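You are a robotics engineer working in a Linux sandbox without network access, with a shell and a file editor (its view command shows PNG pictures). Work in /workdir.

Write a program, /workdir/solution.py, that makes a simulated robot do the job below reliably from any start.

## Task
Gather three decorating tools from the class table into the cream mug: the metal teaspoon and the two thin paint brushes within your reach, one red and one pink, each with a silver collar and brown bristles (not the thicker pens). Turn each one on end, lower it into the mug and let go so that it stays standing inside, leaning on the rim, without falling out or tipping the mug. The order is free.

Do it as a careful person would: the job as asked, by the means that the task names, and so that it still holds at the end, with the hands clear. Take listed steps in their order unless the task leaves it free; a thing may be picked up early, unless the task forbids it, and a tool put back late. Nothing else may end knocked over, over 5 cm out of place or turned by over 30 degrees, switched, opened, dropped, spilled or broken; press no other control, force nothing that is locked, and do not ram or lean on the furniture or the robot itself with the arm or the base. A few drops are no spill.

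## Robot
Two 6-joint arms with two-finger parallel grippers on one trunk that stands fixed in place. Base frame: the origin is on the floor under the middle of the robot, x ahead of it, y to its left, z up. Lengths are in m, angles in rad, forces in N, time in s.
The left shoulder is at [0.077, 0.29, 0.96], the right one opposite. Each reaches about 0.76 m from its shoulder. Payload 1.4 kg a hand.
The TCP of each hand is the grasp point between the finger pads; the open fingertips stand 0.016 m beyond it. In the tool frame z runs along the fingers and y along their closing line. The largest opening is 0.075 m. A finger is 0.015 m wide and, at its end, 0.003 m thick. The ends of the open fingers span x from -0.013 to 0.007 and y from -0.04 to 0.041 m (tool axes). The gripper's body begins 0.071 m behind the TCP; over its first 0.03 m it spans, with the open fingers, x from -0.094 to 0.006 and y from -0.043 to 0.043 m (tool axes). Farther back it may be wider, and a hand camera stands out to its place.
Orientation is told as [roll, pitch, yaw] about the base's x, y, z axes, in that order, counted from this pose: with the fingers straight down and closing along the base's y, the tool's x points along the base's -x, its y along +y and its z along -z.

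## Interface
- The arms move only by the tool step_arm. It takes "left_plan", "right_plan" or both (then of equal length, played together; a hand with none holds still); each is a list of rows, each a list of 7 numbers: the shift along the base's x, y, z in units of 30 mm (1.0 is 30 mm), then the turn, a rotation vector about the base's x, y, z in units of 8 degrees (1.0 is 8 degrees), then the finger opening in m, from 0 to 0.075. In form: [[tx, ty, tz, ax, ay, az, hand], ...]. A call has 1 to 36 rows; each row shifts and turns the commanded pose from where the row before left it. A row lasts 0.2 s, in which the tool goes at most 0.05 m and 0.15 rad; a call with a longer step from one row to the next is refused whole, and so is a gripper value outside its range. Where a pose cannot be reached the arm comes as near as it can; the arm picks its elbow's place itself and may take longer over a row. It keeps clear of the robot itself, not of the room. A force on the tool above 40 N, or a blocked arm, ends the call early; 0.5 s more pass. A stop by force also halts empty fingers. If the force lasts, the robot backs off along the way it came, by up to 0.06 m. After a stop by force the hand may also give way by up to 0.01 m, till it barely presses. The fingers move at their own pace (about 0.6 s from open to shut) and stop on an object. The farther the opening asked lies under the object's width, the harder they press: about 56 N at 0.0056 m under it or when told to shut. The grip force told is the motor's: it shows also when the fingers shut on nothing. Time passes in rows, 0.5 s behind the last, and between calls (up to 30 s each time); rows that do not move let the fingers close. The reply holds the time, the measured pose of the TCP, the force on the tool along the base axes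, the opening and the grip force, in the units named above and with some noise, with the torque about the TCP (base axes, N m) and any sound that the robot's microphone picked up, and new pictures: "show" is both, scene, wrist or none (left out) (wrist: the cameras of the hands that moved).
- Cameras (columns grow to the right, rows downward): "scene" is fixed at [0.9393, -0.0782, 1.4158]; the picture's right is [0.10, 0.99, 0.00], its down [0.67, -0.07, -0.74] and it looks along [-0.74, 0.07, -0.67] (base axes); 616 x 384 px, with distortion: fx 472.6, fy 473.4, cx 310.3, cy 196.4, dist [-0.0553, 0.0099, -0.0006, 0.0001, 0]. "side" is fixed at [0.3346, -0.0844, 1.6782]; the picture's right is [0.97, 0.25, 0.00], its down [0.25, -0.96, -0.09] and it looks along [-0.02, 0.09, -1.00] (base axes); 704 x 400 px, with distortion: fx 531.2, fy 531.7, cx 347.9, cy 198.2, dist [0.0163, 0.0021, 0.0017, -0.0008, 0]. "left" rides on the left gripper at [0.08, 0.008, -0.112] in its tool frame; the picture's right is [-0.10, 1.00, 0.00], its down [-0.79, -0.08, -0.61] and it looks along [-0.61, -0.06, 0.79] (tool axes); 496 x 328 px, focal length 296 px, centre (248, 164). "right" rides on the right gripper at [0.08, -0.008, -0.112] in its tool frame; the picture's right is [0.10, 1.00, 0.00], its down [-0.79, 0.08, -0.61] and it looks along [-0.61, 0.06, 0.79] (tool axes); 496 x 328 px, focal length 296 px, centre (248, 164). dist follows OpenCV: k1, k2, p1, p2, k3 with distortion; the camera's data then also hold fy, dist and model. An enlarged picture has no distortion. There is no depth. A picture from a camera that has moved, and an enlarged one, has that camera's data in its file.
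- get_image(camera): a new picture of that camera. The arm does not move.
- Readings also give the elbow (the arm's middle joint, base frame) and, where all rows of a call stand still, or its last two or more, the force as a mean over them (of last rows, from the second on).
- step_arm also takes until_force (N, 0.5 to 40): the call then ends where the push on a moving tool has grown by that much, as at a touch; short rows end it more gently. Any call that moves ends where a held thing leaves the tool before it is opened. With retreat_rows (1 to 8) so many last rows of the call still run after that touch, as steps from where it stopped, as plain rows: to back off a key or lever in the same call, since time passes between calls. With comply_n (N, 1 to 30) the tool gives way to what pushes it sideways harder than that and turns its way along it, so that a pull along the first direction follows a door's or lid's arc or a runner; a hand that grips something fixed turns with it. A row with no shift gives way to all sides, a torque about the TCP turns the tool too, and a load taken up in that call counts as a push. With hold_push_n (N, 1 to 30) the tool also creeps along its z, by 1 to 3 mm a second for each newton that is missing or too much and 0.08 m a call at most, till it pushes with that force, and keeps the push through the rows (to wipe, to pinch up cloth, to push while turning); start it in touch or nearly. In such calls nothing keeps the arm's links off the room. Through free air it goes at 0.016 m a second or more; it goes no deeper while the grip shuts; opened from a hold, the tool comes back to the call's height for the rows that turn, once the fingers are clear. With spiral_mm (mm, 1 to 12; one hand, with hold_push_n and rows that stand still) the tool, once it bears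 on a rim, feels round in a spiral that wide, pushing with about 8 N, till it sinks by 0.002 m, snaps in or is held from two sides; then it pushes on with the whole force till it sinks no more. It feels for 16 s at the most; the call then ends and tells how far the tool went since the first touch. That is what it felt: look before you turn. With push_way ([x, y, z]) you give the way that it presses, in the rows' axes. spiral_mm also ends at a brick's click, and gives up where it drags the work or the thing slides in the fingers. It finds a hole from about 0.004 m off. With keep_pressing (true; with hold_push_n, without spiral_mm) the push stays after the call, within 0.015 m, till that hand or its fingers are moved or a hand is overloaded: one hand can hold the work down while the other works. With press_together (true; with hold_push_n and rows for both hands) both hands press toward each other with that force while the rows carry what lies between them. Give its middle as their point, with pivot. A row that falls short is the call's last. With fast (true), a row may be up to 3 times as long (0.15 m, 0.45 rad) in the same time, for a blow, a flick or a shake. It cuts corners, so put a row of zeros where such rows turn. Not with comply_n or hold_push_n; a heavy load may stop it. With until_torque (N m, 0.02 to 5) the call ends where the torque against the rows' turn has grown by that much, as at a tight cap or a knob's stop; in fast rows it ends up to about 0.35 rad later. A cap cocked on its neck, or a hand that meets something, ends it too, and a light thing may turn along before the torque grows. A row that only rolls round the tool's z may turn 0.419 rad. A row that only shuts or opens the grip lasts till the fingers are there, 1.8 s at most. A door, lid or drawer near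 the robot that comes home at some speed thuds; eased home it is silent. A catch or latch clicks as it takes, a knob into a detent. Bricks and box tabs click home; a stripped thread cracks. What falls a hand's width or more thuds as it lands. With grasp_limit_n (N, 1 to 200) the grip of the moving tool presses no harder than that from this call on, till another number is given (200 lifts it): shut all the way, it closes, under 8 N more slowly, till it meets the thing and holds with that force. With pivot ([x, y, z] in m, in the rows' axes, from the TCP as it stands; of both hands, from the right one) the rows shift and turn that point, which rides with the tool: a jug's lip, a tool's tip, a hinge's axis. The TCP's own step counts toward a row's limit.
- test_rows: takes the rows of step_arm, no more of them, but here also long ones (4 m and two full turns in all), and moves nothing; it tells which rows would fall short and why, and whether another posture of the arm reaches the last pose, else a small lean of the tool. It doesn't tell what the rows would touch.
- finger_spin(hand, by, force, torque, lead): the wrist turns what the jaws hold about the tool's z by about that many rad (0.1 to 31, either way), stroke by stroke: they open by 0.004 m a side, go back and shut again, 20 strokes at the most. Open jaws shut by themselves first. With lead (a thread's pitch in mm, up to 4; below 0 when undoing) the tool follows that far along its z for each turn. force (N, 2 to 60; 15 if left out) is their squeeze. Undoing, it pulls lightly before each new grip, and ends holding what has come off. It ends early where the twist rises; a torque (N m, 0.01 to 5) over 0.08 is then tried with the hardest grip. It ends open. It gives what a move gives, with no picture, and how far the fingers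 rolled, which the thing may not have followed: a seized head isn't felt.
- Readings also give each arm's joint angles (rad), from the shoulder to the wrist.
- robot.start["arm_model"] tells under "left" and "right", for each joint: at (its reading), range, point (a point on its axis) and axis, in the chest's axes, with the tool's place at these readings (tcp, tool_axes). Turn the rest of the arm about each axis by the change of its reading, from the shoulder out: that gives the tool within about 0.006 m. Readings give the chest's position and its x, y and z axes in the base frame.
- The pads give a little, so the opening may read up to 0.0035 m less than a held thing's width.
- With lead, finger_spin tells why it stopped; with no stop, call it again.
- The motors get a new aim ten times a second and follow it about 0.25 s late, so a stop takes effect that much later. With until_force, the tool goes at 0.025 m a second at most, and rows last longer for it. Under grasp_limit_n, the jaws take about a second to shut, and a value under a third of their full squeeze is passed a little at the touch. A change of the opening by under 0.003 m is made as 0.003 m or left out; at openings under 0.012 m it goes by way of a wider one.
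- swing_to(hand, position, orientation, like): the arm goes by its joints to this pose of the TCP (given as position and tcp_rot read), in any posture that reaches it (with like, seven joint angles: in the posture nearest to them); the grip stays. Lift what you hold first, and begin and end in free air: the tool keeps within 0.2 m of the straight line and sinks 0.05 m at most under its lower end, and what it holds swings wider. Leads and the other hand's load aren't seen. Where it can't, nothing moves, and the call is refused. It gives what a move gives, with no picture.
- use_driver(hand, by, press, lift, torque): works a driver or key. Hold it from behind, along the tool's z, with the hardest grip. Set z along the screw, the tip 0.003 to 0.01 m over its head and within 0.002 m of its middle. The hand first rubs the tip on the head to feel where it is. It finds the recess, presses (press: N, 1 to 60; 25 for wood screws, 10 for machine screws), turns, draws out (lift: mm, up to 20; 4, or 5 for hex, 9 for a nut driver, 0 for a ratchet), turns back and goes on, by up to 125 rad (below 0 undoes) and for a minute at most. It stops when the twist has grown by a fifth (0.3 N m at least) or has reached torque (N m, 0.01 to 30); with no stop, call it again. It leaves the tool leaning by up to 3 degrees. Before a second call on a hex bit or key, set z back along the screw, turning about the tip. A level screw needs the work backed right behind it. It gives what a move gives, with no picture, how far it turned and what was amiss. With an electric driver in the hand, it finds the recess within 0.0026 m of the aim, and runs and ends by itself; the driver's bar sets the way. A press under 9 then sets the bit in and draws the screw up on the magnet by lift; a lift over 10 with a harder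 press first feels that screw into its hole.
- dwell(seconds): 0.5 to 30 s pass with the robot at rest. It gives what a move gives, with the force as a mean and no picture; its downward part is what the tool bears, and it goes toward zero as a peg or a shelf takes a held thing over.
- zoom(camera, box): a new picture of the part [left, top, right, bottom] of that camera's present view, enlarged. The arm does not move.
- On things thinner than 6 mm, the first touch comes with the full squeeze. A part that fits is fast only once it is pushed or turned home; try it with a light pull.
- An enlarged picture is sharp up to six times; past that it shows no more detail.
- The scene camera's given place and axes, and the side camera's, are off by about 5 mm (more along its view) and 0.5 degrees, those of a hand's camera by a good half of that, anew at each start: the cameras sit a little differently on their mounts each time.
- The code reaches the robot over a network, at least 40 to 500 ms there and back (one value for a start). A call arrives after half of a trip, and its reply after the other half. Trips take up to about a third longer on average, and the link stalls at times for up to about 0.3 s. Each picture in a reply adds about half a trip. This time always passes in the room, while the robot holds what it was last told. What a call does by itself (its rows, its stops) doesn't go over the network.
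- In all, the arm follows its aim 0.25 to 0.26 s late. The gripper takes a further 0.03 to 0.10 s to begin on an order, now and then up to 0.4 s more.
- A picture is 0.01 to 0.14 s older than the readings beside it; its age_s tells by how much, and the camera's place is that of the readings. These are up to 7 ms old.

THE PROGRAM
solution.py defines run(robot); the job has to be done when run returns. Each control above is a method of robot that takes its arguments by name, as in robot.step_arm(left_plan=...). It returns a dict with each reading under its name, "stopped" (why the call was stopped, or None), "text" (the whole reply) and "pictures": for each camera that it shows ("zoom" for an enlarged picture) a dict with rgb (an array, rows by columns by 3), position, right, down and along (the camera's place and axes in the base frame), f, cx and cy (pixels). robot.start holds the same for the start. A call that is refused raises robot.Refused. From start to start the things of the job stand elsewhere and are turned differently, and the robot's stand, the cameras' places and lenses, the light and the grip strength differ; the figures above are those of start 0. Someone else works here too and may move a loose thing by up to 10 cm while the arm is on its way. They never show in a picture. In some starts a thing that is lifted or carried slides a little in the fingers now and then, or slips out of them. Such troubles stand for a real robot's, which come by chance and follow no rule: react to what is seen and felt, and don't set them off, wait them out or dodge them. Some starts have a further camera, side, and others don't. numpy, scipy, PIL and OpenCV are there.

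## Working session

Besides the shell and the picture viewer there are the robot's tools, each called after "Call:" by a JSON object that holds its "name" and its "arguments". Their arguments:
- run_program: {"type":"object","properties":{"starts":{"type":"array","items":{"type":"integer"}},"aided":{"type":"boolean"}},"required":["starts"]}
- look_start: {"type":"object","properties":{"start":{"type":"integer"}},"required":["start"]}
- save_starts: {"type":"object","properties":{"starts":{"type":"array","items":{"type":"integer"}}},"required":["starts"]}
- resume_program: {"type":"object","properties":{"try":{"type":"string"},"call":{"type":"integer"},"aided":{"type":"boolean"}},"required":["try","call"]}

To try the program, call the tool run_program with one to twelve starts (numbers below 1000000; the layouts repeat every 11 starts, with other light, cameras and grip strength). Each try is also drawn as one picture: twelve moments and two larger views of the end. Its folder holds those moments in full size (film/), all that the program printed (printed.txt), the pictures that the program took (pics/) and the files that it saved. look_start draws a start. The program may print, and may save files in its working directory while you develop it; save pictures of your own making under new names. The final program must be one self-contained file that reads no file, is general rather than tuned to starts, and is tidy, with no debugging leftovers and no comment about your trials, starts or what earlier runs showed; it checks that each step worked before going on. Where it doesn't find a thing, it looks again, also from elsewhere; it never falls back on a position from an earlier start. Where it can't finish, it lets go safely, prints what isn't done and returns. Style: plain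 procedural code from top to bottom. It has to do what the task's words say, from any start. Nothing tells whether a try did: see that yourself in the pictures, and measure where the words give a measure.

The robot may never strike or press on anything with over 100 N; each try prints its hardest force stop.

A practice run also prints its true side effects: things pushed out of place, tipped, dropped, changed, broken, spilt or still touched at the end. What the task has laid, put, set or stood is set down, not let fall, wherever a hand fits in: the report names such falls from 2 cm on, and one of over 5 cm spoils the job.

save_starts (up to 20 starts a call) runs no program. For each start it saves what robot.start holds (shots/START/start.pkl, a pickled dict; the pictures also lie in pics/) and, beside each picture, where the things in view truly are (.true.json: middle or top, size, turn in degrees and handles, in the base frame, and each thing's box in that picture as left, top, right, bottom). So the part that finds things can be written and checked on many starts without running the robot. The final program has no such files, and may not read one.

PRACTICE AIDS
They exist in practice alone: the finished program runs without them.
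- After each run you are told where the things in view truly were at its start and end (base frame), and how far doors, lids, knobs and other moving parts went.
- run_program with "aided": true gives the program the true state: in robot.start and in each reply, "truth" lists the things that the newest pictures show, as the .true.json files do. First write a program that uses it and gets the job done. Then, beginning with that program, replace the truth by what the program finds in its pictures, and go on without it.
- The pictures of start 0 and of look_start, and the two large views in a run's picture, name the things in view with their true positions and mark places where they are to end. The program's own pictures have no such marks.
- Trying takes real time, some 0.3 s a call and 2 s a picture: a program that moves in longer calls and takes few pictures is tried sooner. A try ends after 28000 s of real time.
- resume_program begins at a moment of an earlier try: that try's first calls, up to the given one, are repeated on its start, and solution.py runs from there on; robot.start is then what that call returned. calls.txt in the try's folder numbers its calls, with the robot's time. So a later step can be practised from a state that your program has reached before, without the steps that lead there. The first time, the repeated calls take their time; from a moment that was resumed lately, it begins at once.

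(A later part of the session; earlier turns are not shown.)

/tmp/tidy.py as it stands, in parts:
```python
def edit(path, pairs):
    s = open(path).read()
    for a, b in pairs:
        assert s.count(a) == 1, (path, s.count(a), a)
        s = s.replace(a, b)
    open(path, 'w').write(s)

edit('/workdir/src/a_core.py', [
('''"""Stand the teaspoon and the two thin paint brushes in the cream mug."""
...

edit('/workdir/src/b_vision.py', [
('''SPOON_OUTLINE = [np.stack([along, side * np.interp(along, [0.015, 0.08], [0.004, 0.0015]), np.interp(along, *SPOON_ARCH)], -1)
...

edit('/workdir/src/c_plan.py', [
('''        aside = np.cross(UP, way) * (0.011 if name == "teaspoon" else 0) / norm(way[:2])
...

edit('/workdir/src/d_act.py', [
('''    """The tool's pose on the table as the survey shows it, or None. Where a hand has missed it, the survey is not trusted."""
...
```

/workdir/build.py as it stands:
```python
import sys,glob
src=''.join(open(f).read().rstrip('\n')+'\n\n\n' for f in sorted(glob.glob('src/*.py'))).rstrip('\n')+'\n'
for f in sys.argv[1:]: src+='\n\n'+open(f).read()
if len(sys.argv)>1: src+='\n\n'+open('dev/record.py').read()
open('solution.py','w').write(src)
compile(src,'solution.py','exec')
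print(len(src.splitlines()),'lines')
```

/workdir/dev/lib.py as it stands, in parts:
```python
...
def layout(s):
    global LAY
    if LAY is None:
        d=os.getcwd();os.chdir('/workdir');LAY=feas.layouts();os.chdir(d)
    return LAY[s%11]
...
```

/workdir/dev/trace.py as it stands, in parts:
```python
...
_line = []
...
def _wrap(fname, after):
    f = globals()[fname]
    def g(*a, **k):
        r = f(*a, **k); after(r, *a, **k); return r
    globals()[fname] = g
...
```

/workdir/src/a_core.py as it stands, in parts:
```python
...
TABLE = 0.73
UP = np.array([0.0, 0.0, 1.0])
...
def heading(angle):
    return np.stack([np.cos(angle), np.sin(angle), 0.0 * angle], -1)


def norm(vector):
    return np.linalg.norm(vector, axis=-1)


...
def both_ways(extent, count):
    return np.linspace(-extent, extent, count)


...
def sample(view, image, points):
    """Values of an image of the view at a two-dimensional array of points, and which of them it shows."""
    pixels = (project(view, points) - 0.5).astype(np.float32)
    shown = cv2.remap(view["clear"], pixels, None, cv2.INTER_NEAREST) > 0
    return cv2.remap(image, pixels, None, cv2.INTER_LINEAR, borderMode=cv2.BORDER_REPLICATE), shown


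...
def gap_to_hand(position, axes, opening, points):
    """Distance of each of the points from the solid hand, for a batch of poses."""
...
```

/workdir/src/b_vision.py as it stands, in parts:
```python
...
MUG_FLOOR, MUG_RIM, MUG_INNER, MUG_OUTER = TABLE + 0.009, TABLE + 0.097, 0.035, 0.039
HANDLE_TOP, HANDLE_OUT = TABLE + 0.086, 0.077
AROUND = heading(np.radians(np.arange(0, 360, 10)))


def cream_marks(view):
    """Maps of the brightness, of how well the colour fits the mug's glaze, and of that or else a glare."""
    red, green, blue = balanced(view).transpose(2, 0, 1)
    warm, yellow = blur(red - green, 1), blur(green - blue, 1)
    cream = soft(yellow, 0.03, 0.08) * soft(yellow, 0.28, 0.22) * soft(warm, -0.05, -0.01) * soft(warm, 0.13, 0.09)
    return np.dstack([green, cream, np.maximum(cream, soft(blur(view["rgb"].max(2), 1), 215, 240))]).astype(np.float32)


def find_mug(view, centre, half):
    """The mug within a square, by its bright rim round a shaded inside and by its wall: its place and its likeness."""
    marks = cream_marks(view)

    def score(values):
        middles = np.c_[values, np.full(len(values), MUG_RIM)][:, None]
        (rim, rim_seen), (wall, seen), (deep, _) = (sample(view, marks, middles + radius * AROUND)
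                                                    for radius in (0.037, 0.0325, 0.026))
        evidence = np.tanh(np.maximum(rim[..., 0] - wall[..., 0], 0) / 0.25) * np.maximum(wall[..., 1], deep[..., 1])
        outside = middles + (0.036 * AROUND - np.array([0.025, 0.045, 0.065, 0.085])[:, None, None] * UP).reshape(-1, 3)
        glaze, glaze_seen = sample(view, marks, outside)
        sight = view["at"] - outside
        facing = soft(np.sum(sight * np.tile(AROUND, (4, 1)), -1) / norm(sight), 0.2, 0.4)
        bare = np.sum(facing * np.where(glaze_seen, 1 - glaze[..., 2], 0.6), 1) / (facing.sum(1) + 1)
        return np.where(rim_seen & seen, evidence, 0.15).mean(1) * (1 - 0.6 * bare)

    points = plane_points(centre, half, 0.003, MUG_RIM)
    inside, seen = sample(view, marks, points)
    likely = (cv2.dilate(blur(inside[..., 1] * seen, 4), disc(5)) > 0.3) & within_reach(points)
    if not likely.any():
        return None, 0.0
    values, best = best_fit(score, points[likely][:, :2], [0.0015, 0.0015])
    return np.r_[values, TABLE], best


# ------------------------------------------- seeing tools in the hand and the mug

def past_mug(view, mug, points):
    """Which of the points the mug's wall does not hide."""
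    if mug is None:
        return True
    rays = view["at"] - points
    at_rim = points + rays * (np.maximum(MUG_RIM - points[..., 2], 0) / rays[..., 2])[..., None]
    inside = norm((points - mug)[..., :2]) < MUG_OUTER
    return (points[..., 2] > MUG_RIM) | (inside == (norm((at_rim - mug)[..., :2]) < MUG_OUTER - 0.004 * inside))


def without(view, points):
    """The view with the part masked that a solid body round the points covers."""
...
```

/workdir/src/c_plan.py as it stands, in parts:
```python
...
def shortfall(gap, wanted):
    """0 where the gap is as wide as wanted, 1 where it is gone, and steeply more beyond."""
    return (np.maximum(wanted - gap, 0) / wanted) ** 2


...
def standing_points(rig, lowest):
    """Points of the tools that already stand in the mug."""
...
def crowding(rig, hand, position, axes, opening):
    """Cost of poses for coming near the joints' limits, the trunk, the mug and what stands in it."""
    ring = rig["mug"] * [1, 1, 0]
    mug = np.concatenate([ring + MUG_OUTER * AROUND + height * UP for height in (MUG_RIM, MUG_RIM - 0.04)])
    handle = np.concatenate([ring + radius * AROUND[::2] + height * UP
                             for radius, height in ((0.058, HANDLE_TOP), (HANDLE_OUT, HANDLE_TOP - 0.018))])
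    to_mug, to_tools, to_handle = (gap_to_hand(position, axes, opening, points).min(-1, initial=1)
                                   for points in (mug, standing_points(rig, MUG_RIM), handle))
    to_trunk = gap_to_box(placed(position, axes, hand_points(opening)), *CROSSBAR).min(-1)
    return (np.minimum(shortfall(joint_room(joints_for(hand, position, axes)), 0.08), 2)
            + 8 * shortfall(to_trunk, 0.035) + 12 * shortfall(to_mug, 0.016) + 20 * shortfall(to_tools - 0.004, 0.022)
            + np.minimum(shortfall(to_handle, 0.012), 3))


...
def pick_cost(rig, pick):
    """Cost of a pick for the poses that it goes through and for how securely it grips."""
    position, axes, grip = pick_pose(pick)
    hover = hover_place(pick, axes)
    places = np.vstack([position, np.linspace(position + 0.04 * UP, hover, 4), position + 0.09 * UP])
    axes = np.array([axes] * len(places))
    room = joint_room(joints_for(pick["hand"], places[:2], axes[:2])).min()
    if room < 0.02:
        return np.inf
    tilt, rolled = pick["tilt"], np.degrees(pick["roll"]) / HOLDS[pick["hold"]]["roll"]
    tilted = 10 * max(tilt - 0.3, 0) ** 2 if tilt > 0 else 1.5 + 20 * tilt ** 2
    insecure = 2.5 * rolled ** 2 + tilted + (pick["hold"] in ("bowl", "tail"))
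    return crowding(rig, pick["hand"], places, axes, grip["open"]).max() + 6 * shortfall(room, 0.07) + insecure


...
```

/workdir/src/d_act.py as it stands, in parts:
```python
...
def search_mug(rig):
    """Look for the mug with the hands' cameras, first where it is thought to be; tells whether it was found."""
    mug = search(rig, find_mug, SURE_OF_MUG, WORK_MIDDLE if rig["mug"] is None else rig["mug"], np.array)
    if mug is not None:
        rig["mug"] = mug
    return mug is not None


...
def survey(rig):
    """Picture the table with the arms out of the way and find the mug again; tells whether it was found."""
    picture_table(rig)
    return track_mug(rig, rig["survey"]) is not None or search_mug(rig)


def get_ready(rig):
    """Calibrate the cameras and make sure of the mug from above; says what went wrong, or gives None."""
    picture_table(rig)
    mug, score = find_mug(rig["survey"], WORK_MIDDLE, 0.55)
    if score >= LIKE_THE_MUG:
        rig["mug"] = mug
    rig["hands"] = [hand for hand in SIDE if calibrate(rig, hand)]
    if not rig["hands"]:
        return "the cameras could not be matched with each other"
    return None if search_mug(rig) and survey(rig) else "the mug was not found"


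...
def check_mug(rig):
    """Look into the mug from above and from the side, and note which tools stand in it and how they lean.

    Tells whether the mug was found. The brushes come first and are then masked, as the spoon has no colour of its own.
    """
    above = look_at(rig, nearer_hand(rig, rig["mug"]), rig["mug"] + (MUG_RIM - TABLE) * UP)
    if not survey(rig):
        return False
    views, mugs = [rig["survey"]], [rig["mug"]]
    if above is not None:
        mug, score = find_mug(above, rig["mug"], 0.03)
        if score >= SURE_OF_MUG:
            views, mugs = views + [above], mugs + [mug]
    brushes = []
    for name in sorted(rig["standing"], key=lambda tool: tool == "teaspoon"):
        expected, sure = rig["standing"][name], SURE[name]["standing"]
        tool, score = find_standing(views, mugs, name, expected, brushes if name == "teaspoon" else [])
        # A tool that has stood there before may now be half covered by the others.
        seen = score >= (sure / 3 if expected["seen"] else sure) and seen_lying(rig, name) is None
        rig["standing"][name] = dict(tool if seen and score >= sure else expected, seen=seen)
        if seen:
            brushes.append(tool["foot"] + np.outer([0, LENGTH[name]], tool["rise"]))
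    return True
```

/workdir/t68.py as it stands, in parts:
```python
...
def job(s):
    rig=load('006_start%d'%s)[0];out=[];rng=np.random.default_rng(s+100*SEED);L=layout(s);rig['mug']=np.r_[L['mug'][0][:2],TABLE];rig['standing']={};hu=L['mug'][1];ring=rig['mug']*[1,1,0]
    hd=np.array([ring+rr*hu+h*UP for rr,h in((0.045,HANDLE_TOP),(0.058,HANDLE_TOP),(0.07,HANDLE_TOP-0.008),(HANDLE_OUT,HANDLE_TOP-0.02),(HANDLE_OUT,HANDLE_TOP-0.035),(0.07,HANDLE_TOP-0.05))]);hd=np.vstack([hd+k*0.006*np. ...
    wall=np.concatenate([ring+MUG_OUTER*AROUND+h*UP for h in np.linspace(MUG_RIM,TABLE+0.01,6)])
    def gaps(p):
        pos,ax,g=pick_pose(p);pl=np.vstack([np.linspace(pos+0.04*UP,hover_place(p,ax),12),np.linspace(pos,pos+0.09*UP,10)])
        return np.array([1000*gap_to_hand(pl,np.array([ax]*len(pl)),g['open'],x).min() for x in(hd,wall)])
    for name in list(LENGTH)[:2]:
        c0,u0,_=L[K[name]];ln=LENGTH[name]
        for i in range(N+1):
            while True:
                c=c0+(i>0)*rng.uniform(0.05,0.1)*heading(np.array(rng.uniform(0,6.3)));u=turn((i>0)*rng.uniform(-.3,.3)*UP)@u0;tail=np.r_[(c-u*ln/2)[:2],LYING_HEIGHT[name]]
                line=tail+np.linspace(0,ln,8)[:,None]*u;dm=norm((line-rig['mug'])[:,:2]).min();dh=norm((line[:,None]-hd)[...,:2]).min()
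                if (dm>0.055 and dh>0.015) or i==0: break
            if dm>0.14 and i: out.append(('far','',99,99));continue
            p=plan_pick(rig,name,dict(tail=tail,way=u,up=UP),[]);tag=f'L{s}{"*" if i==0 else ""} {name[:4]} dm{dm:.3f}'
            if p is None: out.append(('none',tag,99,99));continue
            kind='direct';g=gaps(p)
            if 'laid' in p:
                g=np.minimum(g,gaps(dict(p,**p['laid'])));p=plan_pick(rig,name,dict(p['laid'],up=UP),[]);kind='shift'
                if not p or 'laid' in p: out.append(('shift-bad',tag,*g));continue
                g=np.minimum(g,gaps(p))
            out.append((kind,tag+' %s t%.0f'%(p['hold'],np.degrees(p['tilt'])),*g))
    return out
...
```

```bash
cd /workdir && cat > /tmp/e4.py <<'EOF'
exec(open('/tmp/tidy.py').read().split("edit('/workdir")[0])
edit('/workdir/src/b_vision.py', [
('''HANDLE_TOP, HANDLE_OUT = TABLE + 0.086, 0.077
AROUND = heading(np.radians(np.arange(0, 360, 10)))
''', '''AROUND = heading(np.radians(np.arange(0, 360, 10)))
HANDLE_BEND = both_ways(1.3, 9)[:, None]
HANDLES = AROUND[:, None] * (0.046 + 0.026 * np.cos(HANDLE_BEND)) + (0.052 + 0.03 * np.sin(HANDLE_BEND)) * UP
'''),
('''    return np.r_[values, TABLE], best

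''', '''    return np.r_[values, TABLE], best


def find_handle(views, mugs):
    """Points of the empty mug's handle, counted from the mug's place, in all the directions that the views suggest."""
    scores = 0
    for view, mug in zip(views, mugs):
        marks, points = cream_marks(view), mug + HANDLES
        across = np.cross(points - view["at"], np.gradient(points, axis=1))
        across /= norm(across)[..., None]
        (middle, seen), (left, _), (right, _) = (sample(view, marks, points + aside * across)
                                                 for aside in (0, 0.012, -0.012))
        scores += ((middle - (left + right) / 2)[..., 1] * seen * past_mug(view, mug, points)).mean(1)
    return HANDLES[scores > 0.75 * scores.max()].reshape(-1, 3)

'''),
])
edit('/workdir/src/c_plan.py', [
('''    """Cost of poses for coming near the joints' limits, the trunk, the mug and what stands in it."""
    ring = rig["mug"] * [1, 1, 0]
    mug = np.concatenate([ring + MUG_OUTER * AROUND + height * UP for height in (MUG_RIM, MUG_RIM - 0.04)])
    handle = np.concatenate([ring + radius * AROUND[::2] + height * UP
                             for radius, height in ((0.058, HANDLE_TOP), (HANDLE_OUT, HANDLE_TOP - 0.018))])
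    to_mug, to_tools, to_handle = (gap_to_hand(position, axes, opening, points).min(-1, initial=1)
                                   for points in (mug, standing_points(rig, MUG_RIM), handle))
''', '''    """Cost of poses for coming near the joints' limits, the trunk, the mug and what stands in it.

    All places where the handle could be cost a little, in case it was not seen where it is.
    """
    wall = [MUG_OUTER * AROUND + (height - TABLE) * UP for height in (MUG_RIM, MUG_RIM - 0.04)]
    mug, handles = rig["mug"] + np.vstack(wall + [rig["handle"]]), rig["mug"] + HANDLES[::2, 5::2].reshape(-1, 3)
    to_mug, to_tools, to_handles = (gap_to_hand(position, axes, opening, points).min(-1, initial=1)
                                    for points in (mug, standing_points(rig, MUG_RIM), handles))
'''),
('''np.minimum(shortfall(to_handle, 0.012), 3))''', '''np.minimum(shortfall(to_handles, 0.016), 2))'''),
])
edit('/workdir/src/d_act.py', [
('''search_mug(rig) and survey(rig) else''', '''search_mug(rig) and check_mug(rig) else'''),
('''    brushes = []
''', '''    if "handle" not in rig:
        rig["handle"] = find_handle(views, mugs)
    brushes = []
'''),
])
EOF
python3 /tmp/e4.py; grep -n "HANDLE_TOP\|HANDLE_OUT" src/*.py
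cat >> dev/lib.py <<'EOF'
HANDLE_TOP,HANDLE_OUT=TABLE+0.086,0.077
def true_handle(s): return HANDLES[AROUND@layout(s)['mug'][1]>np.cos(np.radians(13))].reshape(-1,3)
EOF
sed -i "s/rig\['mug'\]=np.r_\[L\['mug'\]\[0\]\[:2\],TABLE\]/rig['mug']=np.r_[L['mug'][0][:2],TABLE];rig['handle']=true_handle(s)/" t68.py t65.py t49.py; sed -i "/^exec(open('src\/c_plan.py')/d" t68.py; python3 t68.py 20 0; python3 t65.py 8 1
```

```text
Counter({'far': 268, 'direct': 168, 'shift': 26})
bad 
handle direct L5 teas dm0.080 bowl t24 h-7 w-2 | direct L5 teas dm0.091 bowl t31 h-5 w9 | direct L5 teas dm0.113 bowl t45 h2 w39 | shift L9 teas dm0.131 bowl t31 h5 w25 | direct L2 teas dm0.105 handle t-10 h5 w27 | direct L6 red  dm0.087 tail t24 h7 w15 | shift L0 teas dm0.068 handle t38 h8 w12 | direct L5 teas dm0.113 bowl t31 h8 w30 | shift L2 red  dm0.068 collar t31 h9 w16 | shift L9 teas dm0.119 bowl t31 h9 w13 | direct L7* teas dm0.211 handle t31 h10 w30 | shift L3 teas dm0.095 bowl t31 h10 w29 | direct L10 red  dm0.096 tail t24 h10 w14 | direct L5 teas dm0.134 bowl t31 h12 w45
wall direct L2 red  dm0.122 collar t38 h23 w-8 | direct L2 red  dm0.104 collar t31 h23 w-3 | direct L5 teas dm0.080 bowl t24 h-7 w-2 | direct L9 red  dm0.061 collar t31 h43 w4 | direct L3 red  dm0.062 collar t38 h83 w6
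Counter({'direct': 174, 'shift': 2})
bad 
shift shift L9 pink a97 r tail t31 p30 r44 c4 | shift L10 pink a183 r collar t31 p119 r29 c4
pick direct L9 red  a97 r collar t31 p21 r40 c6 | direct L4 red  a172 l tail t-10 p24 r26 c3 | direct L2 red  a58 l collar t31 p26 r24 c4 | direct L2 red  a146 l collar t31 p26 r23 c3 | direct L0 red  a144 r tail t24 p26 r28 c3 | direct L10 red  a93 r tail t24 p26 r34 c4 | direct L0 red  a126 l tail t24 p27 r24 c3 | direct L6 red  a104 r tail t31 p27 r41 c4
rel direct L7 pink a109 l collar t45 p209 r16 c15 | direct L7 pink a182 l collar t45 p209 r18 c15 | direct L9 pink a320 l tail t38 p203 r22 c7 | direct L9 red  a320 r collar t31 p97 r22 c6 | direct L2 red  a146 l collar t31 p26 r23 c3 | direct L10 pink a353 r collar t10 p222 r24 c6 | direct L7 pink a172 l collar t24 p237 r24 c10 | direct L2 red  a58 l collar t31 p26 r24 c4
cost direct L7 pink a109 l collar t45 p209 r16 c15 | direct L7 pink a182 l collar t45 p209 r18 c15 | direct L7 pink a172 l collar t24 p237 r24 c10 | direct L10 pink a302 l collar t10 p328 r26 c9 | direct L10 pink a68 r collar t10 p220 r38 c8 | direct L9 pink a320 l tail t38 p203 r22 c7
```

```bash
cd /workdir && cat > /tmp/e5.py <<'EOF'
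exec(open('/tmp/tidy.py').read().split("edit('/workdir")[0])
edit('/workdir/src/c_plan.py', [
('''    wall = [MUG_OUTER * AROUND + (height - TABLE) * UP for height in (MUG_RIM, MUG_RIM - 0.04)]
''', '''    wall = [MUG_OUTER * AROUND[::2] + height * UP for height in np.linspace(0.025, MUG_RIM - TABLE, 5)]
'''),
('''np.linspace(position + 0.04 * UP, hover, 4)''', '''np.linspace(position + 0.04 * UP, hover, 5)'''),
])
EOF
python3 /tmp/e5.py; python3 t68.py 20 0; cat >> dev/trace.py <<'EOF'
_wrap('find_handle', lambda r, views, mugs: _line.append('handle%d %s' % (len(views), np.degrees(np.arctan2(r[4::9, 1], r[4::9, 0])).round().astype(int).tolist())))
EOF
python3 build.py dev/trace.py
```

```text
Counter({'far': 268, 'direct': 168, 'shift': 26})
bad 
handle direct L5 teas dm0.080 bowl t24 h-7 w-2 | direct L5 teas dm0.091 bowl t31 h-5 w9 | direct L5 teas dm0.113 bowl t45 h2 w39 | shift L9 teas dm0.131 bowl t31 h5 w25 | direct L2 teas dm0.105 handle t-10 h5 w27 | direct L6 red  dm0.087 tail t24 h7 w15 | shift L0 teas dm0.068 handle t38 h8 w12 | direct L5 teas dm0.113 bowl t31 h8 w30 | shift L2 red  dm0.068 collar t31 h9 w16 | shift L9 teas dm0.119 bowl t31 h9 w13 | direct L7* teas dm0.211 handle t31 h10 w30 | shift L3 teas dm0.095 bowl t31 h10 w29 | direct L10 red  dm0.096 tail t24 h10 w14 | direct L5 teas dm0.134 bowl t31 h12 w45
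wall direct L2 red  dm0.122 collar t38 h35 w-9 | direct L2 red  dm0.104 collar t31 h23 w-3 | direct L5 teas dm0.080 bowl t24 h-7 w-2 | direct L9 red  dm0.061 collar t31 h43 w4 | direct L6 teas dm0.056 handle t-10 h51 w4
1608 lines
```

Call:
{"name": "run_program", "arguments": {"starts": [2000,53,64,76,68,61,73,66,67,69,70,71], "aided": true}}

```text
start 2000: the program ran to its end; ended at 340 s after 204 calls; force stops 0; side effects: none; picture: runs/030_start2000/film.png
truly, at the start (base frame, m): paint brush middle [0.492, 0.172, 0.733], turned -28.0 degrees; desk mug top [0.521, -0.108, 0.739], turned 3.0 degrees; paint brush middle [0.585, 0.023, 0.733], turned -161.0 degrees; teaspoon middle [0.627, -0.235, 0.739], turned 88.0 degrees; mug middle [0.539, -0.107, 0.779], turned 3.0 degrees; work mat middle [0.583, -0.176, 0.731], turned 0.0 degrees; wooden rolling pin middle [0.71, -0.179, 0.743], turned 80.0 degrees; white paper sheet middle [0.579, 0.378, 0.73], its own corners [[0.487, 0.248, 0.73], [0.677, 0.253, 0.73], [0.671, 0.508, 0.73], [0.481, 0.503, 0.73]], 100% lying open; wooden rolling pin middle [0.585, 0.584, 0.743], turned 4.0 degrees; mobile phone middle [0.556, 0.662, 0.734], turned 4.0 degrees
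truly, at the end (base frame, m): paint brush middle [0.496, -0.111, 0.811], turned -14.0 degrees; desk mug top [0.522, -0.107, 0.739], turned 4.0 degrees; paint brush middle [0.518, -0.1, 0.795], turned 114.0 degrees; teaspoon middle [0.522, -0.084, 0.804], turned -81.0 degrees
truly, parts that move: cupcake box lid turns from 0 (shut) to 125 (open) degrees: -0 at the start, -0 to -0 on the way, -0 at the end
. handle2 [0]
The teaspoon: it had to be laid down nearer first.
teas r neck t24 r-14 h0.47 n0.52 o4.2
teas r handle t31 r0 h0.50 n0.38 o6.5 m1 held0.16 d6 o6.5 m0 held0.16 d1 o6.5 m0 m1 L15 T2:0.18
red  r collar t31 r-8 h0.83 n0.83 o3.8 m1 held0.93 d8 o3.8 m0 held0.93 d2 o3.8 m1 m1 L9 R2:0.56 T2:0.15
The teaspoon and both brushes stand in the mug.
pink l tail t31 r0 h0.72 n0.69 o2.7 m2 held0.81 d5 o2.7 m0 held0.79 d3 o2.7 m1 m1 L16 R2:0.50 P2:0.67 T2:0.18
cpu 73.5

start 53: the program ran to its end; ended at 307 s after 172 calls; force stops 0; side effects: none; picture: runs/030_start53/film.png
truly, at the start (base frame, m): paint brush middle [0.492, 0.172, 0.733], turned -28.0 degrees; desk mug top [0.521, -0.108, 0.739], turned 3.0 degrees; paint brush middle [0.585, 0.023, 0.733], turned -161.0 degrees; teaspoon middle [0.627, -0.235, 0.739], turned 88.0 degrees; mug middle [0.539, -0.107, 0.779], turned 3.0 degrees; work mat middle [0.583, -0.176, 0.731], turned 0.0 degrees; white paper sheet middle [0.579, 0.378, 0.73], its own corners [[0.487, 0.248, 0.73], [0.677, 0.253, 0.73], [0.671, 0.508, 0.73], [0.481, 0.503, 0.73]], 100% lying open; wooden rolling pin middle [0.585, 0.584, 0.743], turned 4.0 degrees; mobile phone middle [0.556, 0.662, 0.734], turned 4.0 degrees
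truly, at the end (base frame, m): paint brush middle [0.503, -0.086, 0.813], turned -29.0 degrees; desk mug top [0.522, -0.108, 0.739], turned 3.0 degrees; paint brush middle [0.531, -0.107, 0.795], turned 38.0 degrees; teaspoon middle [0.525, -0.089, 0.801], turned -89.0 degrees
truly, parts that move: cupcake box lid turns from 0 (shut) to 125 (open) degrees: -0 at the start, -0 to -0 on the way, -0 at the end
. handle2 [0]
The teaspoon: it had to be laid down nearer first.
teas r neck t17 r-14 h0.45 n0.58 o4.4
teas r handle t31 r0 h0.44 n0.47 o7.3 m2 held0.23 d17 o7.3 m1 held0.20 d2 o7.3 m1 m2 L9 T2:0.25
red  r collar t31 r-12 h0.87 n0.86 o3.5 m1 held0.97 d7 o3.5 m0 held0.98 d1 o3.5 m0 m2 L12 R2:0.44 T2:0.18
The teaspoon and both brushes stand in the mug.
pink l tail t31 r0 h0.70 n0.70 o2.9 m0 held0.82 d5 o2.9 m0 held0.84 d3 o2.9 m0 m0 L15 R2:0.45 P2:0.58 T2:0.16
cpu 72.3

start 64: the program ran to its end; ended at 336 s after 204 calls; force stops 0; side effects: none; picture: runs/030_start64/film.png
truly, at the start (base frame, m): paint brush middle [0.492, 0.172, 0.733], turned -28.0 degrees; desk mug top [0.521, -0.108, 0.739], turned 3.0 degrees; paint brush middle [0.585, 0.023, 0.733], turned -161.0 degrees; teaspoon middle [0.627, -0.235, 0.739], turned 88.0 degrees; mug middle [0.539, -0.107, 0.779], turned 3.0 degrees; wooden rolling pin middle [0.585, 0.584, 0.743], turned 4.0 degrees; mobile phone middle [0.556, 0.662, 0.734], turned 4.0 degrees; white paper sheet middle [0.579, 0.378, 0.73], its own corners [[0.487, 0.248, 0.73], [0.677, 0.253, 0.73], [0.671, 0.508, 0.73], [0.481, 0.503, 0.73]], 100% lying open; work mat middle [0.583, -0.176, 0.731], turned 0.0 degrees; mobile phone middle [0.549, 0.802, 0.734], turned -1.0 degrees
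truly, at the end (base frame, m): paint brush middle [0.496, -0.113, 0.81], turned -16.0 degrees; desk mug top [0.522, -0.109, 0.739], turned 3.0 degrees; paint brush middle [0.518, -0.102, 0.795], turned 111.0 degrees; teaspoon middle [0.522, -0.086, 0.803], turned -97.0 degrees
truly, parts that move: plain cupcake box lid turns from 0 (shut) to 125 (open) degrees: 143.2 at the start, 143.2 to 143.2 on the way, 143.2 at the end; cupcake box lid turns from 0 (shut) to 125 (open) degrees: -0 at the start, -0 to -0 on the way, -0 at the end
. handle2 [0]
The teaspoon: it had to be laid down nearer first.
teas r neck t24 r-14 h0.64 n0.63 o4.7
teas r handle t31 r0 h0.54 n0.43 o7.1 m1 held0.13 d10 o7.1 m0 held0.11 d21 o7.1 m1 m2 L15 T2:0.19
red  r collar t31 r-4 h0.85 n0.85 o4.0 m1 held0.96 d6 o4.0 m0 held0.97 d1 o4.0 m0 m3 L10 R2:0.61 T2:0.23
The teaspoon and both brushes stand in the mug.
pink l tail t31 r0 h0.72 n0.68 o3.1 m0 held0.88 d7 o3.1 m0 held0.86 d1 o3.1 m0 m0 L18 R2:0.56 P2:0.61 T2:0.21
cpu 80.9

start 76: the program ran to its end; ended at 259 s after 161 calls; force stops 0; side effects: none; picture: runs/030_start76/film.png
truly, at the start (base frame, m): paint brush middle [0.412, 0.157, 0.733], turned 178.0 degrees; desk mug top [0.376, -0.188, 0.739], turned 118.0 degrees; paint brush middle [0.424, -0.008, 0.733], turned 32.0 degrees; teaspoon middle [0.485, -0.291, 0.739], turned 84.0 degrees; mug middle [0.368, -0.172, 0.779], turned 118.0 degrees; work mat middle [0.433, -0.226, 0.731], turned 0.0 degrees; white paper sheet middle [0.429, 0.328, 0.73], its own corners [[0.337, 0.198, 0.73], [0.527, 0.203, 0.73], [0.521, 0.458, 0.73], [0.331, 0.453, 0.73]], 100% lying open; wooden rolling pin middle [0.435, 0.534, 0.743], turned 4.0 degrees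; wooden rolling pin middle [0.56, -0.229, 0.743], turned 80.0 degrees; mobile phone middle [0.406, 0.612, 0.734], turned 4.0 degrees; yellow fondant bag middle [0.647, -0.269, 0.74], turned 2.0 degrees; dusting pouch middle [0.644, -0.128, 0.774], turned 40.0 degrees; cornflour pot middle [0.644, -0.128, 0.749], turned 0.0 degrees; plain cupcake middle [0.61, 0.424, 0.763], turned 93.0 degrees; plain cupcake middle [0.608, 0.345, 0.763], turned -113.0 degrees; cupcake box lid middle [0.654, 0.379, 0.793], turned to -0.0 degrees (shut 0.0, open 125.0)
truly, at the end (base frame, m): paint brush middle [0.39, -0.181, 0.803], turned 51.0 degrees; desk mug top [0.377, -0.189, 0.739], turned 118.0 degrees; paint brush middle [0.381, -0.182, 0.794], turned -134.0 degrees; teaspoon middle [0.377, -0.167, 0.802], turned -90.0 degrees
truly, parts that move: cupcake box lid turns from 0 (shut) to 125 (open) degrees: -0 at the start, -0 to -0 on the way, -0 at the end; plain cupcake box lid turns from 0 (shut) to 125 (open) degrees: 143.2 at the start, 143.2 to 143.2 on the way, 143.2 at the end
. handle2 [120]
teas r handle t31 r0 h0.63 n0.49 o7.2 m2 held0.55 d3 o7.2 m1 held0.39 d4 o7.2 m1 m1 L12 T2:0.19
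red  r tail t24 r3 h0.74 n0.73 o2.7 m1 held0.94 d4 o2.7 m0 held0.92 d2 o2.7 m0 m1 L11 R2:0.45 T2:0.17
The teaspoon and both brushes stand in the mug.
pink r collar t10 r8 h0.89 n0.87 o3.8 m1 held0.74 d1 o3.8 m0 held0.72 d4 o3.8 m0 m0 L17 R2:0.29 P2:0.27 T2:0.17
cpu 71.4

start 68: the program ran to its end; ended at 329 s after 194 calls; force stops 0; side effects: none; picture: runs/030_start68/film.png
truly, at the start (base frame, m): paint brush middle [0.64, 0.139, 0.733], turned 89.0 degrees; desk mug top [0.448, 0.021, 0.739], turned -45.0 degrees; paint brush middle [0.535, 0.17, 0.733], turned -156.0 degrees; teaspoon middle [0.346, -0.149, 0.739], turned -173.0 degrees; work mat middle [0.429, -0.113, 0.731], turned -45.0 degrees; mug middle [0.461, 0.009, 0.779], turned -45.0 degrees; wooden rolling pin middle [0.517, -0.205, 0.743], turned 35.0 degrees; yellow fondant bag middle [0.55, -0.294, 0.74], turned -43.0 degrees; dusting pouch middle [0.647, -0.192, 0.774], turned -5.0 degrees; cornflour pot middle [0.647, -0.192, 0.749], turned -45.0 degrees; plain cupcake box lid middle [0.375, -0.577, 0.862], turned to 143.2 degrees (shut 0.0, open 125.0)
truly, at the end (base frame, m): paint brush middle [0.463, 0.029, 0.803], turned 46.0 degrees; desk mug top [0.449, 0.023, 0.739], turned -45.0 degrees; paint brush middle [0.455, 0.028, 0.795], turned 51.0 degrees; teaspoon middle [0.454, 0.042, 0.802], turned -103.0 degrees; plain cupcake box lid middle [0.375, -0.577, 0.862], turned to 143.2 degrees (shut 0.0, open 125.0); plain cupcake middle [0.346, -0.689, 0.763], turned -45.0 degrees; plain cupcake middle [0.348, -0.768, 0.763], turned 109.0 degrees; plain cupcake box middle [0.387, -0.728, 0.765], turned 2.0 degrees; plain cupcake middle [0.425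, -0.687, 0.763], turned 32.0 degrees
truly, parts that move: plain cupcake box lid turns from 0 (shut) to 125 (open) degrees: 143.2 at the start, 143.2 to 143.2 on the way, 143.2 at the end; cupcake box lid turns from 0 (shut) to 125 (open) degrees: -0 at the start, -0 to -0 on the way, -0 at the end
. handle2 [-40]
teas r handle t-10 r0 h0.63 n0.23 h0.68 n0.24 o7.0 m3 held0.15 d2 o7.0 m1 held0.13 d1 o7.0 m0 m0 L11 T2:0.19
red  l collar t31 r-8 h0.77 n0.74 o4.0 m0 held0.88 d7 o4.0 m0 held0.90 d2 o4.0 m0 m1 L13 R2:0.43 T2:0.18
The teaspoon and both brushes stand in the mug.
pink l collar t24 r16 h0.85 n0.88 o3.5 m2 held0.71 d9 o3.5 m0 held0.77 d3 o3.5 m0 m0 L7 R2:0.39 P2:0.41 T2:0.15
cpu 85.0

start 61: the program ran to its end; ended at 355 s after 207 calls; force stops 0; side effects: none; picture: runs/030_start61/film.png
truly, at the start (base frame, m): paint brush middle [0.47, 0.178, 0.733], turned 14.0 degrees; desk mug top [0.454, -0.161, 0.739], turned 146.0 degrees; paint brush middle [0.527, 0.034, 0.733], turned 40.0 degrees; teaspoon middle [0.454, -0.271, 0.739], turned 164.0 degrees; wooden rolling pin middle [0.485, 0.584, 0.743], turned 4.0 degrees; white paper sheet middle [0.479, 0.378, 0.73], its own corners [[0.387, 0.248, 0.73], [0.577, 0.253, 0.73], [0.571, 0.508, 0.73], [0.381, 0.503, 0.73]], 100% lying open; mobile phone middle [0.456, 0.662, 0.734], turned 4.0 degrees; mug middle [0.439, -0.151, 0.779], turned 146.0 degrees; work mat middle [0.483, -0.176, 0.731], turned 0.0 degrees; plain cupcake middle [0.66, 0.474, 0.763], turned 93.0 degrees; plain cupcake middle [0.658, 0.395, 0.763], turned -113.0 degrees; mobile phone middle [0.449, 0.802, 0.734], turned -1.0 degrees; cupcake box lid middle [0.704, 0.429, 0.793], turned to -0.0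 degrees (shut 0.0, open 125.0); cupcake box middle [0.699, 0.434, 0.765], turned -1.0 degrees; large mint fondant bag middle [0.636, 0.721, 0.74], turned 90.0 degrees; dusting pouch middle [0.637, 0.263, 0.78], turned 80.0 degrees
truly, at the end (base frame, m): paint brush middle [0.446, -0.191, 0.813], turned 44.0 degrees; desk mug top [0.454, -0.162, 0.739], turned 147.0 degrees; paint brush middle [0.447, -0.155, 0.794], turned -75.0 degrees; teaspoon middle [0.475, -0.173, 0.805], turned -39.0 degrees
truly, parts that move: cupcake box lid turns from 0 (shut) to 125 (open) degrees: -0 at the start, -0 to -0 on the way, -0 at the end
. handle2 [140]
teas r bowl t24 r0 h0.63 n0.46 o27.3 m1 held0.12 d96 o27.3 m0 held0.07 d38 o27.3 m0 m1 L6 T2:0.37
The red brush: it no longer lay where it had been seen.
red  r tail t31 r-3 h0.38 .
red  l tail t38 r-3 h0.77 n0.67 o2.9 m2 held0.82 d6 o2.9 m0 held0.86 d5 o2.9 m1 m1 L10 R2:0.62 T2:0.34
The teaspoon and both brushes stand in the mug.
pink r tail t31 r3 h0.44 n0.45 o2.7 m0 held0.72 d14 o2.7 m0 held0.76 d6 o2.7 m1 m0 L16 R2:0.46 P2:0.46 T2:0.34
cpu 92.8

start 73: the program ran to its end; ended at 341 s after 176 calls; force stops 0; side effects: none; picture: runs/030_start73/film.png
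truly, at the start (base frame, m): paint brush middle [0.556, 0.253, 0.733], turned 173.0 degrees; desk mug top [0.525, -0.045, 0.739], turned -106.0 degrees; paint brush middle [0.531, 0.138, 0.733], turned 44.0 degrees; teaspoon middle [0.564, -0.322, 0.738], turned -79.0 degrees; mug middle [0.52, -0.062, 0.779], turned -106.0 degrees; wooden rolling pin middle [0.585, 0.634, 0.743], turned 4.0 degrees; white paper sheet middle [0.579, 0.428, 0.73], its own corners [[0.487, 0.298, 0.73], [0.677, 0.303, 0.73], [0.671, 0.558, 0.73], [0.481, 0.553, 0.73]], 100% lying open; mobile phone middle [0.556, 0.712, 0.734], turned 4.0 degrees; work mat middle [0.583, -0.126, 0.731], turned 0.0 degrees; mobile phone middle [0.549, 0.852, 0.734], turned -1.0 degrees
truly, at the end (base frame, m): paint brush middle [0.511, -0.056, 0.803], turned -174.0 degrees; desk mug top [0.525, -0.045, 0.739], turned -106.0 degrees; paint brush middle [0.513, -0.046, 0.795], turned -42.0 degrees; teaspoon middle [0.532, -0.027, 0.802], turned -95.0 degrees
truly, parts that move: cupcake box lid turns from 0 (shut) to 125 (open) degrees: -0 at the start, -0 to -0 on the way, -0 at the end; plain cupcake box lid turns from 0 (shut) to 125 (open) degrees: 143.2 at the start, 143.2 to 143.2 on the way, 143.2 at the end
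. handle2 [-110]
teas r handle t31 r0 h0.45 n0.40 o7.4 m0 held0.17 d10 o7.4 m1 held0.15 d5 o7.4 m0 m4 L9 T2:0.26
red  r tail t31 r0 h0.79 n0.82 o2.9 m1 held0.91 d6 o2.9 m0 held0.87 d3 o2.9 m0 m1 L10 R2:0.72 T2:0.21
The teaspoon and both brushes stand in the mug.
pink l collar t31 r0 h0.81 n0.78 o4.5 m1 held0.65 d2 o4.5 m1 held0.65 d3 o4.5 m1 m0 L11 R2:0.57 P2:0.52 T2:0.15
cpu 77.9

start 66: the program ran to its end; ended at 269 s after 147 calls; force stops 0; side effects: none; picture: runs/030_start66/film.png
truly, at the start (base frame, m): paint brush middle [0.29, 0.136, 0.733], turned 59.0 degrees; desk mug top [0.428, -0.025, 0.739], turned 20.0 degrees; paint brush middle [0.397, 0.128, 0.733], turned 47.0 degrees; teaspoon middle [0.532, -0.138, 0.739], turned 7.0 degrees; mug middle [0.445, -0.019, 0.779], turned 20.0 degrees; dusting pouch middle [0.335, 0.353, 0.78], turned 125.0 degrees; fluted pastry cutter middle [0.391, 0.312, 0.748], turned 45.0 degrees; large round pastry cutter middle [0.469, 0.266, 0.745], turned 45.0 degrees; cornflour pot middle [0.335, 0.353, 0.749], turned 45.0 degrees; white paper sheet middle [0.142, 0.323, 0.73], its own corners [[0.17, 0.166, 0.73], [0.3, 0.304, 0.73], [0.115, 0.48, 0.73], [-0.015, 0.342, 0.73]], 100% lying open; work mat middle [0.537, -0.066, 0.731], turned 45.0 degrees; dusting pouch middle [0.617, 0.152, 0.774], turned 85.0 degrees; buttercream tub lid middle [0.467, 0.424, 0.772], turned 145.0 degrees; glass ramekin middle [0.557, 0.303, 0.749], turned 45.0 degrees; plain cupcake middle [0.257, 0.462, 0.763], turned -68.0 degrees; cornflour pot middle [0.617, 0.152, 0.749], turned 45.0 degrees
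truly, at the end (base frame, m): paint brush middle [0.437, -0.015, 0.803], turned 29.0 degrees; desk mug top [0.428, -0.025, 0.739], turned 20.0 degrees; paint brush middle [0.432, -0.032, 0.794], turned 97.0 degrees; teaspoon middle [0.449, -0.035, 0.803], turned 152.0 degrees; cupcake box lid middle [0.266, 0.518, 0.793], turned to -0.0 degrees (shut 0.0, open 125.0); plain cupcake middle [0.259, 0.574, 0.763], turned -145.0 degrees; plain cupcake middle [0.202, 0.519, 0.763], turned 138.0 degrees; cupcake box middle [0.258, 0.518, 0.765], turned 44.0 degrees; plain cupcake middle [0.314, 0.517, 0.763], turned 9.0 degrees; plain cupcake middle [0.257, 0.462, 0.763], turned -68.0 degrees; large mint fondant bag middle [0.011, 0.677, 0.74], turned 135.0 degrees; dusting pouch middle [0.335, 0.353, 0.78], turned 125.0 degrees; wooden rolling pin middle [0.001, 0.473, 0.743], turned 49.0 degrees; gel pen middle [0.463, 0.605, 0.735], turned 37.0 degrees
truly, parts that move: cupcake box lid turns from 0 (shut) to 125 (open) degrees: -0 at the start, -0 to -0 on the way, -0 at the end
. handle2 [20]
teas r handle t31 r0 h0.47 n0.37 o6.8 m2 held0.52 d5 o6.8 m0 held0.47 d5 o6.8 m1 m1 L9 T2:0.20
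red  l tail t24 r3 h0.80 n0.71 o3.1 m1 held0.89 d6 o3.1 m0 held0.83 d1 o3.1 m0 m3 L15 R2:0.60 T2:0.17
The teaspoon and both brushes stand in the mug.
pink l collar t24 r-4 h0.93 n0.80 o3.7 m0 held0.80 d10 o3.7 m0 held0.91 d7 o3.7 m0 m3 L8 R2:0.48 P2:0.53 T2:0.16
cpu 68.1

start 67: the program ran to its end; ended at 314 s after 159 calls; force stops 0; side effects: none; picture: runs/030_start67/film.png
truly, at the start (base frame, m): paint brush middle [0.306, 0.213, 0.733], turned 7.0 degrees; desk mug top [0.346, -0.035, 0.738], turned 122.0 degrees; paint brush middle [0.409, 0.127, 0.733], turned -107.0 degrees; teaspoon middle [0.517, -0.127, 0.739], turned 119.0 degrees; dusting pouch middle [0.335, 0.353, 0.78], turned 125.0 degrees; fluted pastry cutter middle [0.391, 0.312, 0.748], turned 45.0 degrees; large round pastry cutter middle [0.469, 0.266, 0.745], turned 45.0 degrees; mug middle [0.335, -0.018, 0.778], turned 122.0 degrees; cornflour pot middle [0.335, 0.353, 0.749], turned 45.0 degrees; buttercream tub lid middle [0.467, 0.424, 0.772], turned 145.0 degrees; glass ramekin middle [0.557, 0.303, 0.749], turned 45.0 degrees; buttercream tub middle [0.467, 0.424, 0.751], turned 145.0 degrees; dusting pouch middle [0.617, 0.152, 0.774], turned 85.0 degrees; crumpled cling film middle [0.557, 0.403, 0.74], turned 65.0 degrees; plain cupcake middle [0.257, 0.462, 0.763], turned -68.0 degrees; cornflour pot middle [0.617, 0.152, 0.749], turned 45.0 degrees
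truly, at the end (base frame, m): paint brush middle [0.326, -0.034, 0.803], turned -135.0 degrees; desk mug top [0.346, -0.034, 0.738], turned 122.0 degrees; paint brush middle [0.35, -0.039, 0.794], turned 164.0 degrees; teaspoon middle [0.339, -0.008, 0.803], turned 109.0 degrees; cupcake box lid middle [0.266, 0.518, 0.793], turned to -0.0 degrees (shut 0.0, open 125.0); plain cupcake middle [0.259, 0.574, 0.763], turned -145.0 degrees; plain cupcake middle [0.202, 0.519, 0.763], turned 138.0 degrees; cupcake box middle [0.258, 0.518, 0.765], turned 44.0 degrees; plain cupcake middle [0.314, 0.517, 0.763], turned 9.0 degrees; plain cupcake middle [0.257, 0.462, 0.763], turned -68.0 degrees; large mint fondant bag middle [0.011, 0.677, 0.74], turned 135.0 degrees; wooden rolling pin middle [0.001, 0.473, 0.743], turned 49.0 degrees; dusting pouch middle [0.335, 0.353, 0.78], turned 125.0 degrees
truly, parts that move: cupcake box lid turns from 0 (shut) to 125 (open) degrees: -0 at the start, -0 to -0 on the way, -0 at the end
. handle2 [120]
teas r bowl t31 r2 h0.72 n0.57 o27.3 m1 held0.39 d4 o27.3 m0 held0.28 d4 o27.3 m1 m4 L5 T2:0.29
red  l tail t-17 r0 h0.83 n0.50 o2.7 m0 held0.66 d9 o2.7 m1 held0.76 d5 o2.7 m1 m2 L20 R2:0.65 T2:0.13
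The teaspoon and both brushes stand in the mug.
pink l collar t-10 r0 h0.78 n0.49 o4.5 m1 held0.75 d6 o4.5 m0 held0.71 d1 o4.5 m0 m0 L19 R2:0.52 P2:0.59 T2:0.14
cpu 65.5

start 69: the program ran to its end; ended at 282 s after 164 calls; force stops 0; side effects: none; picture: runs/030_start69/film.png
truly, at the start (base frame, m): paint brush middle [0.515, 0.319, 0.733], turned 16.0 degrees; desk mug top [0.504, 0.002, 0.739], turned -91.0 degrees; paint brush middle [0.522, 0.15, 0.733], turned -166.0 degrees; teaspoon middle [0.581, -0.177, 0.739], turned -172.0 degrees; mug middle [0.504, -0.016, 0.779], turned -91.0 degrees; work mat middle [0.583, -0.076, 0.731], turned 0.0 degrees; white paper sheet middle [0.579, 0.478, 0.73], its own corners [[0.487, 0.348, 0.73], [0.677, 0.353, 0.73], [0.671, 0.608, 0.73], [0.481, 0.603, 0.73]], 100% lying open; wooden rolling pin middle [0.585, 0.684, 0.743], turned 4.0 degrees; mobile phone middle [0.556, 0.762, 0.734], turned 4.0 degrees; wooden rolling pin middle [0.71, -0.079, 0.743], turned 80.0 degrees
truly, at the end (base frame, m): paint brush middle [0.485, 0.024, 0.814], turned -41.0 degrees; desk mug top [0.504, 0.002, 0.739], turned -91.0 degrees; paint brush middle [0.497, -0.002, 0.794], turned -139.0 degrees; teaspoon middle [0.512, -0.021, 0.805], turned -63.0 degrees
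truly, parts that move: cupcake box lid turns from 0 (shut) to 125 (open) degrees: -0 at the start, -0 to -0 on the way, -0 at the end; plain cupcake box lid turns from 0 (shut) to 125 (open) degrees: 143.2 at the start, 143.2 to 143.2 on the way, 143.2 at the end
. handle2 [-90]
teas r bowl t31 r0 h0.28 n0.44 o27.2 m1 held0.39 d4 o27.2 m1 held0.38 d2 o27.2 m0 m1 L3 T2:0.30
red  l collar t38 r0 h0.82 n0.78 o3.8 m0 held0.88 d2 o3.8 m0 held0.86 d2 o3.8 m1 m1 L10 R2:0.55 T2:0.11
The teaspoon and both brushes stand in the mug.
pink l tail t24 r0 h0.76 n0.73 o2.9 m1 held0.80 d3 o2.9 m1 held0.87 d5 o2.9 m1 m1 L10 R2:0.57 P2:0.56 T2:0.24
cpu 72.2

start 70: the program ran to its end; ended at 380 s after 195 calls; force stops 0; side effects: none; picture: runs/030_start70/film.png
truly, at the start (base frame, m): paint brush middle [0.298, 0.215, 0.733], turned 13.0 degrees; desk mug top [0.427, -0.043, 0.739], turned 70.0 degrees; paint brush middle [0.372, 0.072, 0.733], turned 51.0 degrees; teaspoon middle [0.523, -0.142, 0.739], turned -66.0 degrees; mug middle [0.433, -0.026, 0.779], turned 70.0 degrees; fluted pastry cutter middle [0.391, 0.312, 0.748], turned 45.0 degrees; dusting pouch middle [0.335, 0.353, 0.78], turned 125.0 degrees; large round pastry cutter middle [0.469, 0.266, 0.745], turned 45.0 degrees; cornflour pot middle [0.335, 0.353, 0.749], turned 45.0 degrees; glass ramekin middle [0.557, 0.303, 0.749], turned 45.0 degrees; dusting pouch middle [0.617, 0.152, 0.774], turned 85.0 degrees; buttercream tub lid middle [0.467, 0.424, 0.772], turned 145.0 degrees; work mat middle [0.537, -0.066, 0.731], turned 45.0 degrees; cornflour pot middle [0.617, 0.152, 0.749], turned 45.0 degrees; white paper sheet middle [0.142, 0.323, 0.73], its own corners [[0.17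, 0.166, 0.73], [0.3, 0.304, 0.73], [0.115, 0.48, 0.73], [-0.015, 0.342, 0.73]], 100% lying open; buttercream tub middle [0.467, 0.424, 0.751], turned 145.0 degrees
truly, at the end (base frame, m): paint brush middle [0.428, -0.061, 0.806], turned -77.0 degrees; desk mug top [0.427, -0.043, 0.739], turned 70.0 degrees; paint brush middle [0.435, -0.046, 0.795], turned -40.0 degrees; teaspoon middle [0.438, -0.024, 0.804], turned -104.0 degrees; cupcake box lid middle [0.266, 0.518, 0.793], turned to -0.0 degrees (shut 0.0, open 125.0); plain cupcake middle [0.259, 0.574, 0.763], turned -145.0 degrees; plain cupcake middle [0.202, 0.519, 0.763], turned 138.0 degrees; cupcake box middle [0.258, 0.518, 0.765], turned 44.0 degrees; large mint fondant bag middle [0.011, 0.677, 0.74], turned 135.0 degrees; wooden rolling pin middle [0.001, 0.473, 0.743], turned 49.0 degrees; dusting pouch middle [0.335, 0.353, 0.78], turned 125.0 degrees; gel pen middle [0.463, 0.605, 0.735], turned 37.0 degrees; bottle photo prop middle [0.306, 0.82, 0.732], turned 41.0 degrees
truly, parts that move: cupcake box lid turns from 0 (shut) to 125 (open) degrees: -0 at the start, -0 to -0 on the way, -0 at the end
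. handle2 [70]
The teaspoon: it no longer lay where it had been seen.
teas r bowl t-10 r4 h0.56 n0.05 h0.01
teas l handle t31 r-1 h0.37 n0.33 o6.3 m1 held0.16 d12 o6.3 m0 held0.09 d10 o6.3 m0 m1 L20 T2:0.15 .
red  l collar t-10 r0 h0.83 n0.63 o4.2 m1 held0.67 d13 o4.2 m0 held0.65 d2 o4.2 m1 m0 L13 R2:0.43 T2:0.16
The teaspoon and both brushes stand in the mug.
pink l collar t-10 r0 h0.81 n0.54 o4.0 m1 held0.66 d12 o4.0 m0 held0.70 d3 o4.0 m0 m1 L16 R2:0.36 P2:0.50 T2:0.13
cpu 94.7

start 71: the program ran to its end; ended at 404 s after 252 calls; force stops 0; side effects: none; picture: runs/030_start71/film.png
truly, at the start (base frame, m): paint brush middle [0.339, 0.177, 0.733], turned 56.0 degrees; desk mug top [0.531, -0.014, 0.739], turned -118.0 degrees; paint brush middle [0.475, 0.175, 0.733], turned -70.0 degrees; teaspoon middle [0.646, -0.147, 0.739], turned -175.0 degrees; dusting pouch middle [0.406, 0.353, 0.78], turned 125.0 degrees; fluted pastry cutter middle [0.462, 0.312, 0.748], turned 45.0 degrees; cornflour pot middle [0.406, 0.353, 0.749], turned 45.0 degrees; large round pastry cutter middle [0.54, 0.266, 0.745], turned 45.0 degrees; white paper sheet middle [0.213, 0.323, 0.73], its own corners [[0.24, 0.166, 0.73], [0.371, 0.304, 0.73], [0.186, 0.48, 0.73], [0.055, 0.342, 0.73]], 100% lying open; mug middle [0.523, -0.029, 0.779], turned -118.0 degrees; buttercream tub lid middle [0.538, 0.424, 0.772], turned 145.0 degrees; glass ramekin middle [0.628, 0.303, 0.749], turned 45.0 degrees; buttercream tub middle [0.538, 0.424, 0.751], turned 145.0 degrees; cupcake box lid middle [0.337, 0.518, 0.793], turned to -0.0 degrees (shut 0.0, open 125.0); dusting pouch middle [0.687, 0.152, 0.774], turned 85.0 degrees; plain cupcake middle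 [0.385, 0.517, 0.763], turned 9.0 degrees
truly, at the end (base frame, m): paint brush middle [0.545, -0.019, 0.803], turned 3.0 degrees; desk mug top [0.532, -0.014, 0.739], turned -118.0 degrees; paint brush middle [0.526, -0.005, 0.794], turned 159.0 degrees; teaspoon middle [0.526, -0.021, 0.795], turned -104.0 degrees; cupcake box lid middle [0.337, 0.518, 0.793], turned to -0.0 degrees (shut 0.0, open 125.0); plain cupcake middle [0.33, 0.574, 0.763], turned -145.0 degrees; cupcake box middle [0.329, 0.518, 0.765], turned 44.0 degrees; plain cupcake middle [0.385, 0.517, 0.763], turned 9.0 degrees; wooden rolling pin middle [0.072, 0.473, 0.743], turned 49.0 degrees; mobile phone middle [-0.005, 0.508, 0.734], turned 49.0 degrees
truly, parts that move: cupcake box lid turns from 0 (shut) to 125 (open) degrees: -0 at the start, -0 to -0 on the way, -0 at the end
. handle2 [-120, -110]
teas r bowl t31 r0 h0.60 n0.47 o27.3 m1 held0.43 d6 o27.3 m1 held0.38 d9 o27.3 m1 m1 L9 T2:0.26
The red brush: the fingers did not close squarely on it.
red  l tail t38 r0 h0.72 n0.76 o0.0
The red brush: the fingers did not close squarely on it.
red  l tail t38 r0 h0.73 n0.74 o0.0
The red brush: it had to be laid down nearer first.
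red  l belly t10 r0 h0.81 n0.62 o4.9
pink l collar t-10 r0 h0.81 n0.50 o4.2 m1 held0.79 d8 o4.2 m0 held0.81 d2 o4.2 m1 m0 L14 P2:0.66 T2:0.26
The teaspoon and both brushes stand in the mug.
red  r collar t45 r0 h0.80 n0.70 o3.9 m1 held0.79 d2 o3.9 m0 held0.68 d1 o3.9 m0 m4 L11 P2:0.55 R2:0.43 T2:0.20
cpu 90.6
```

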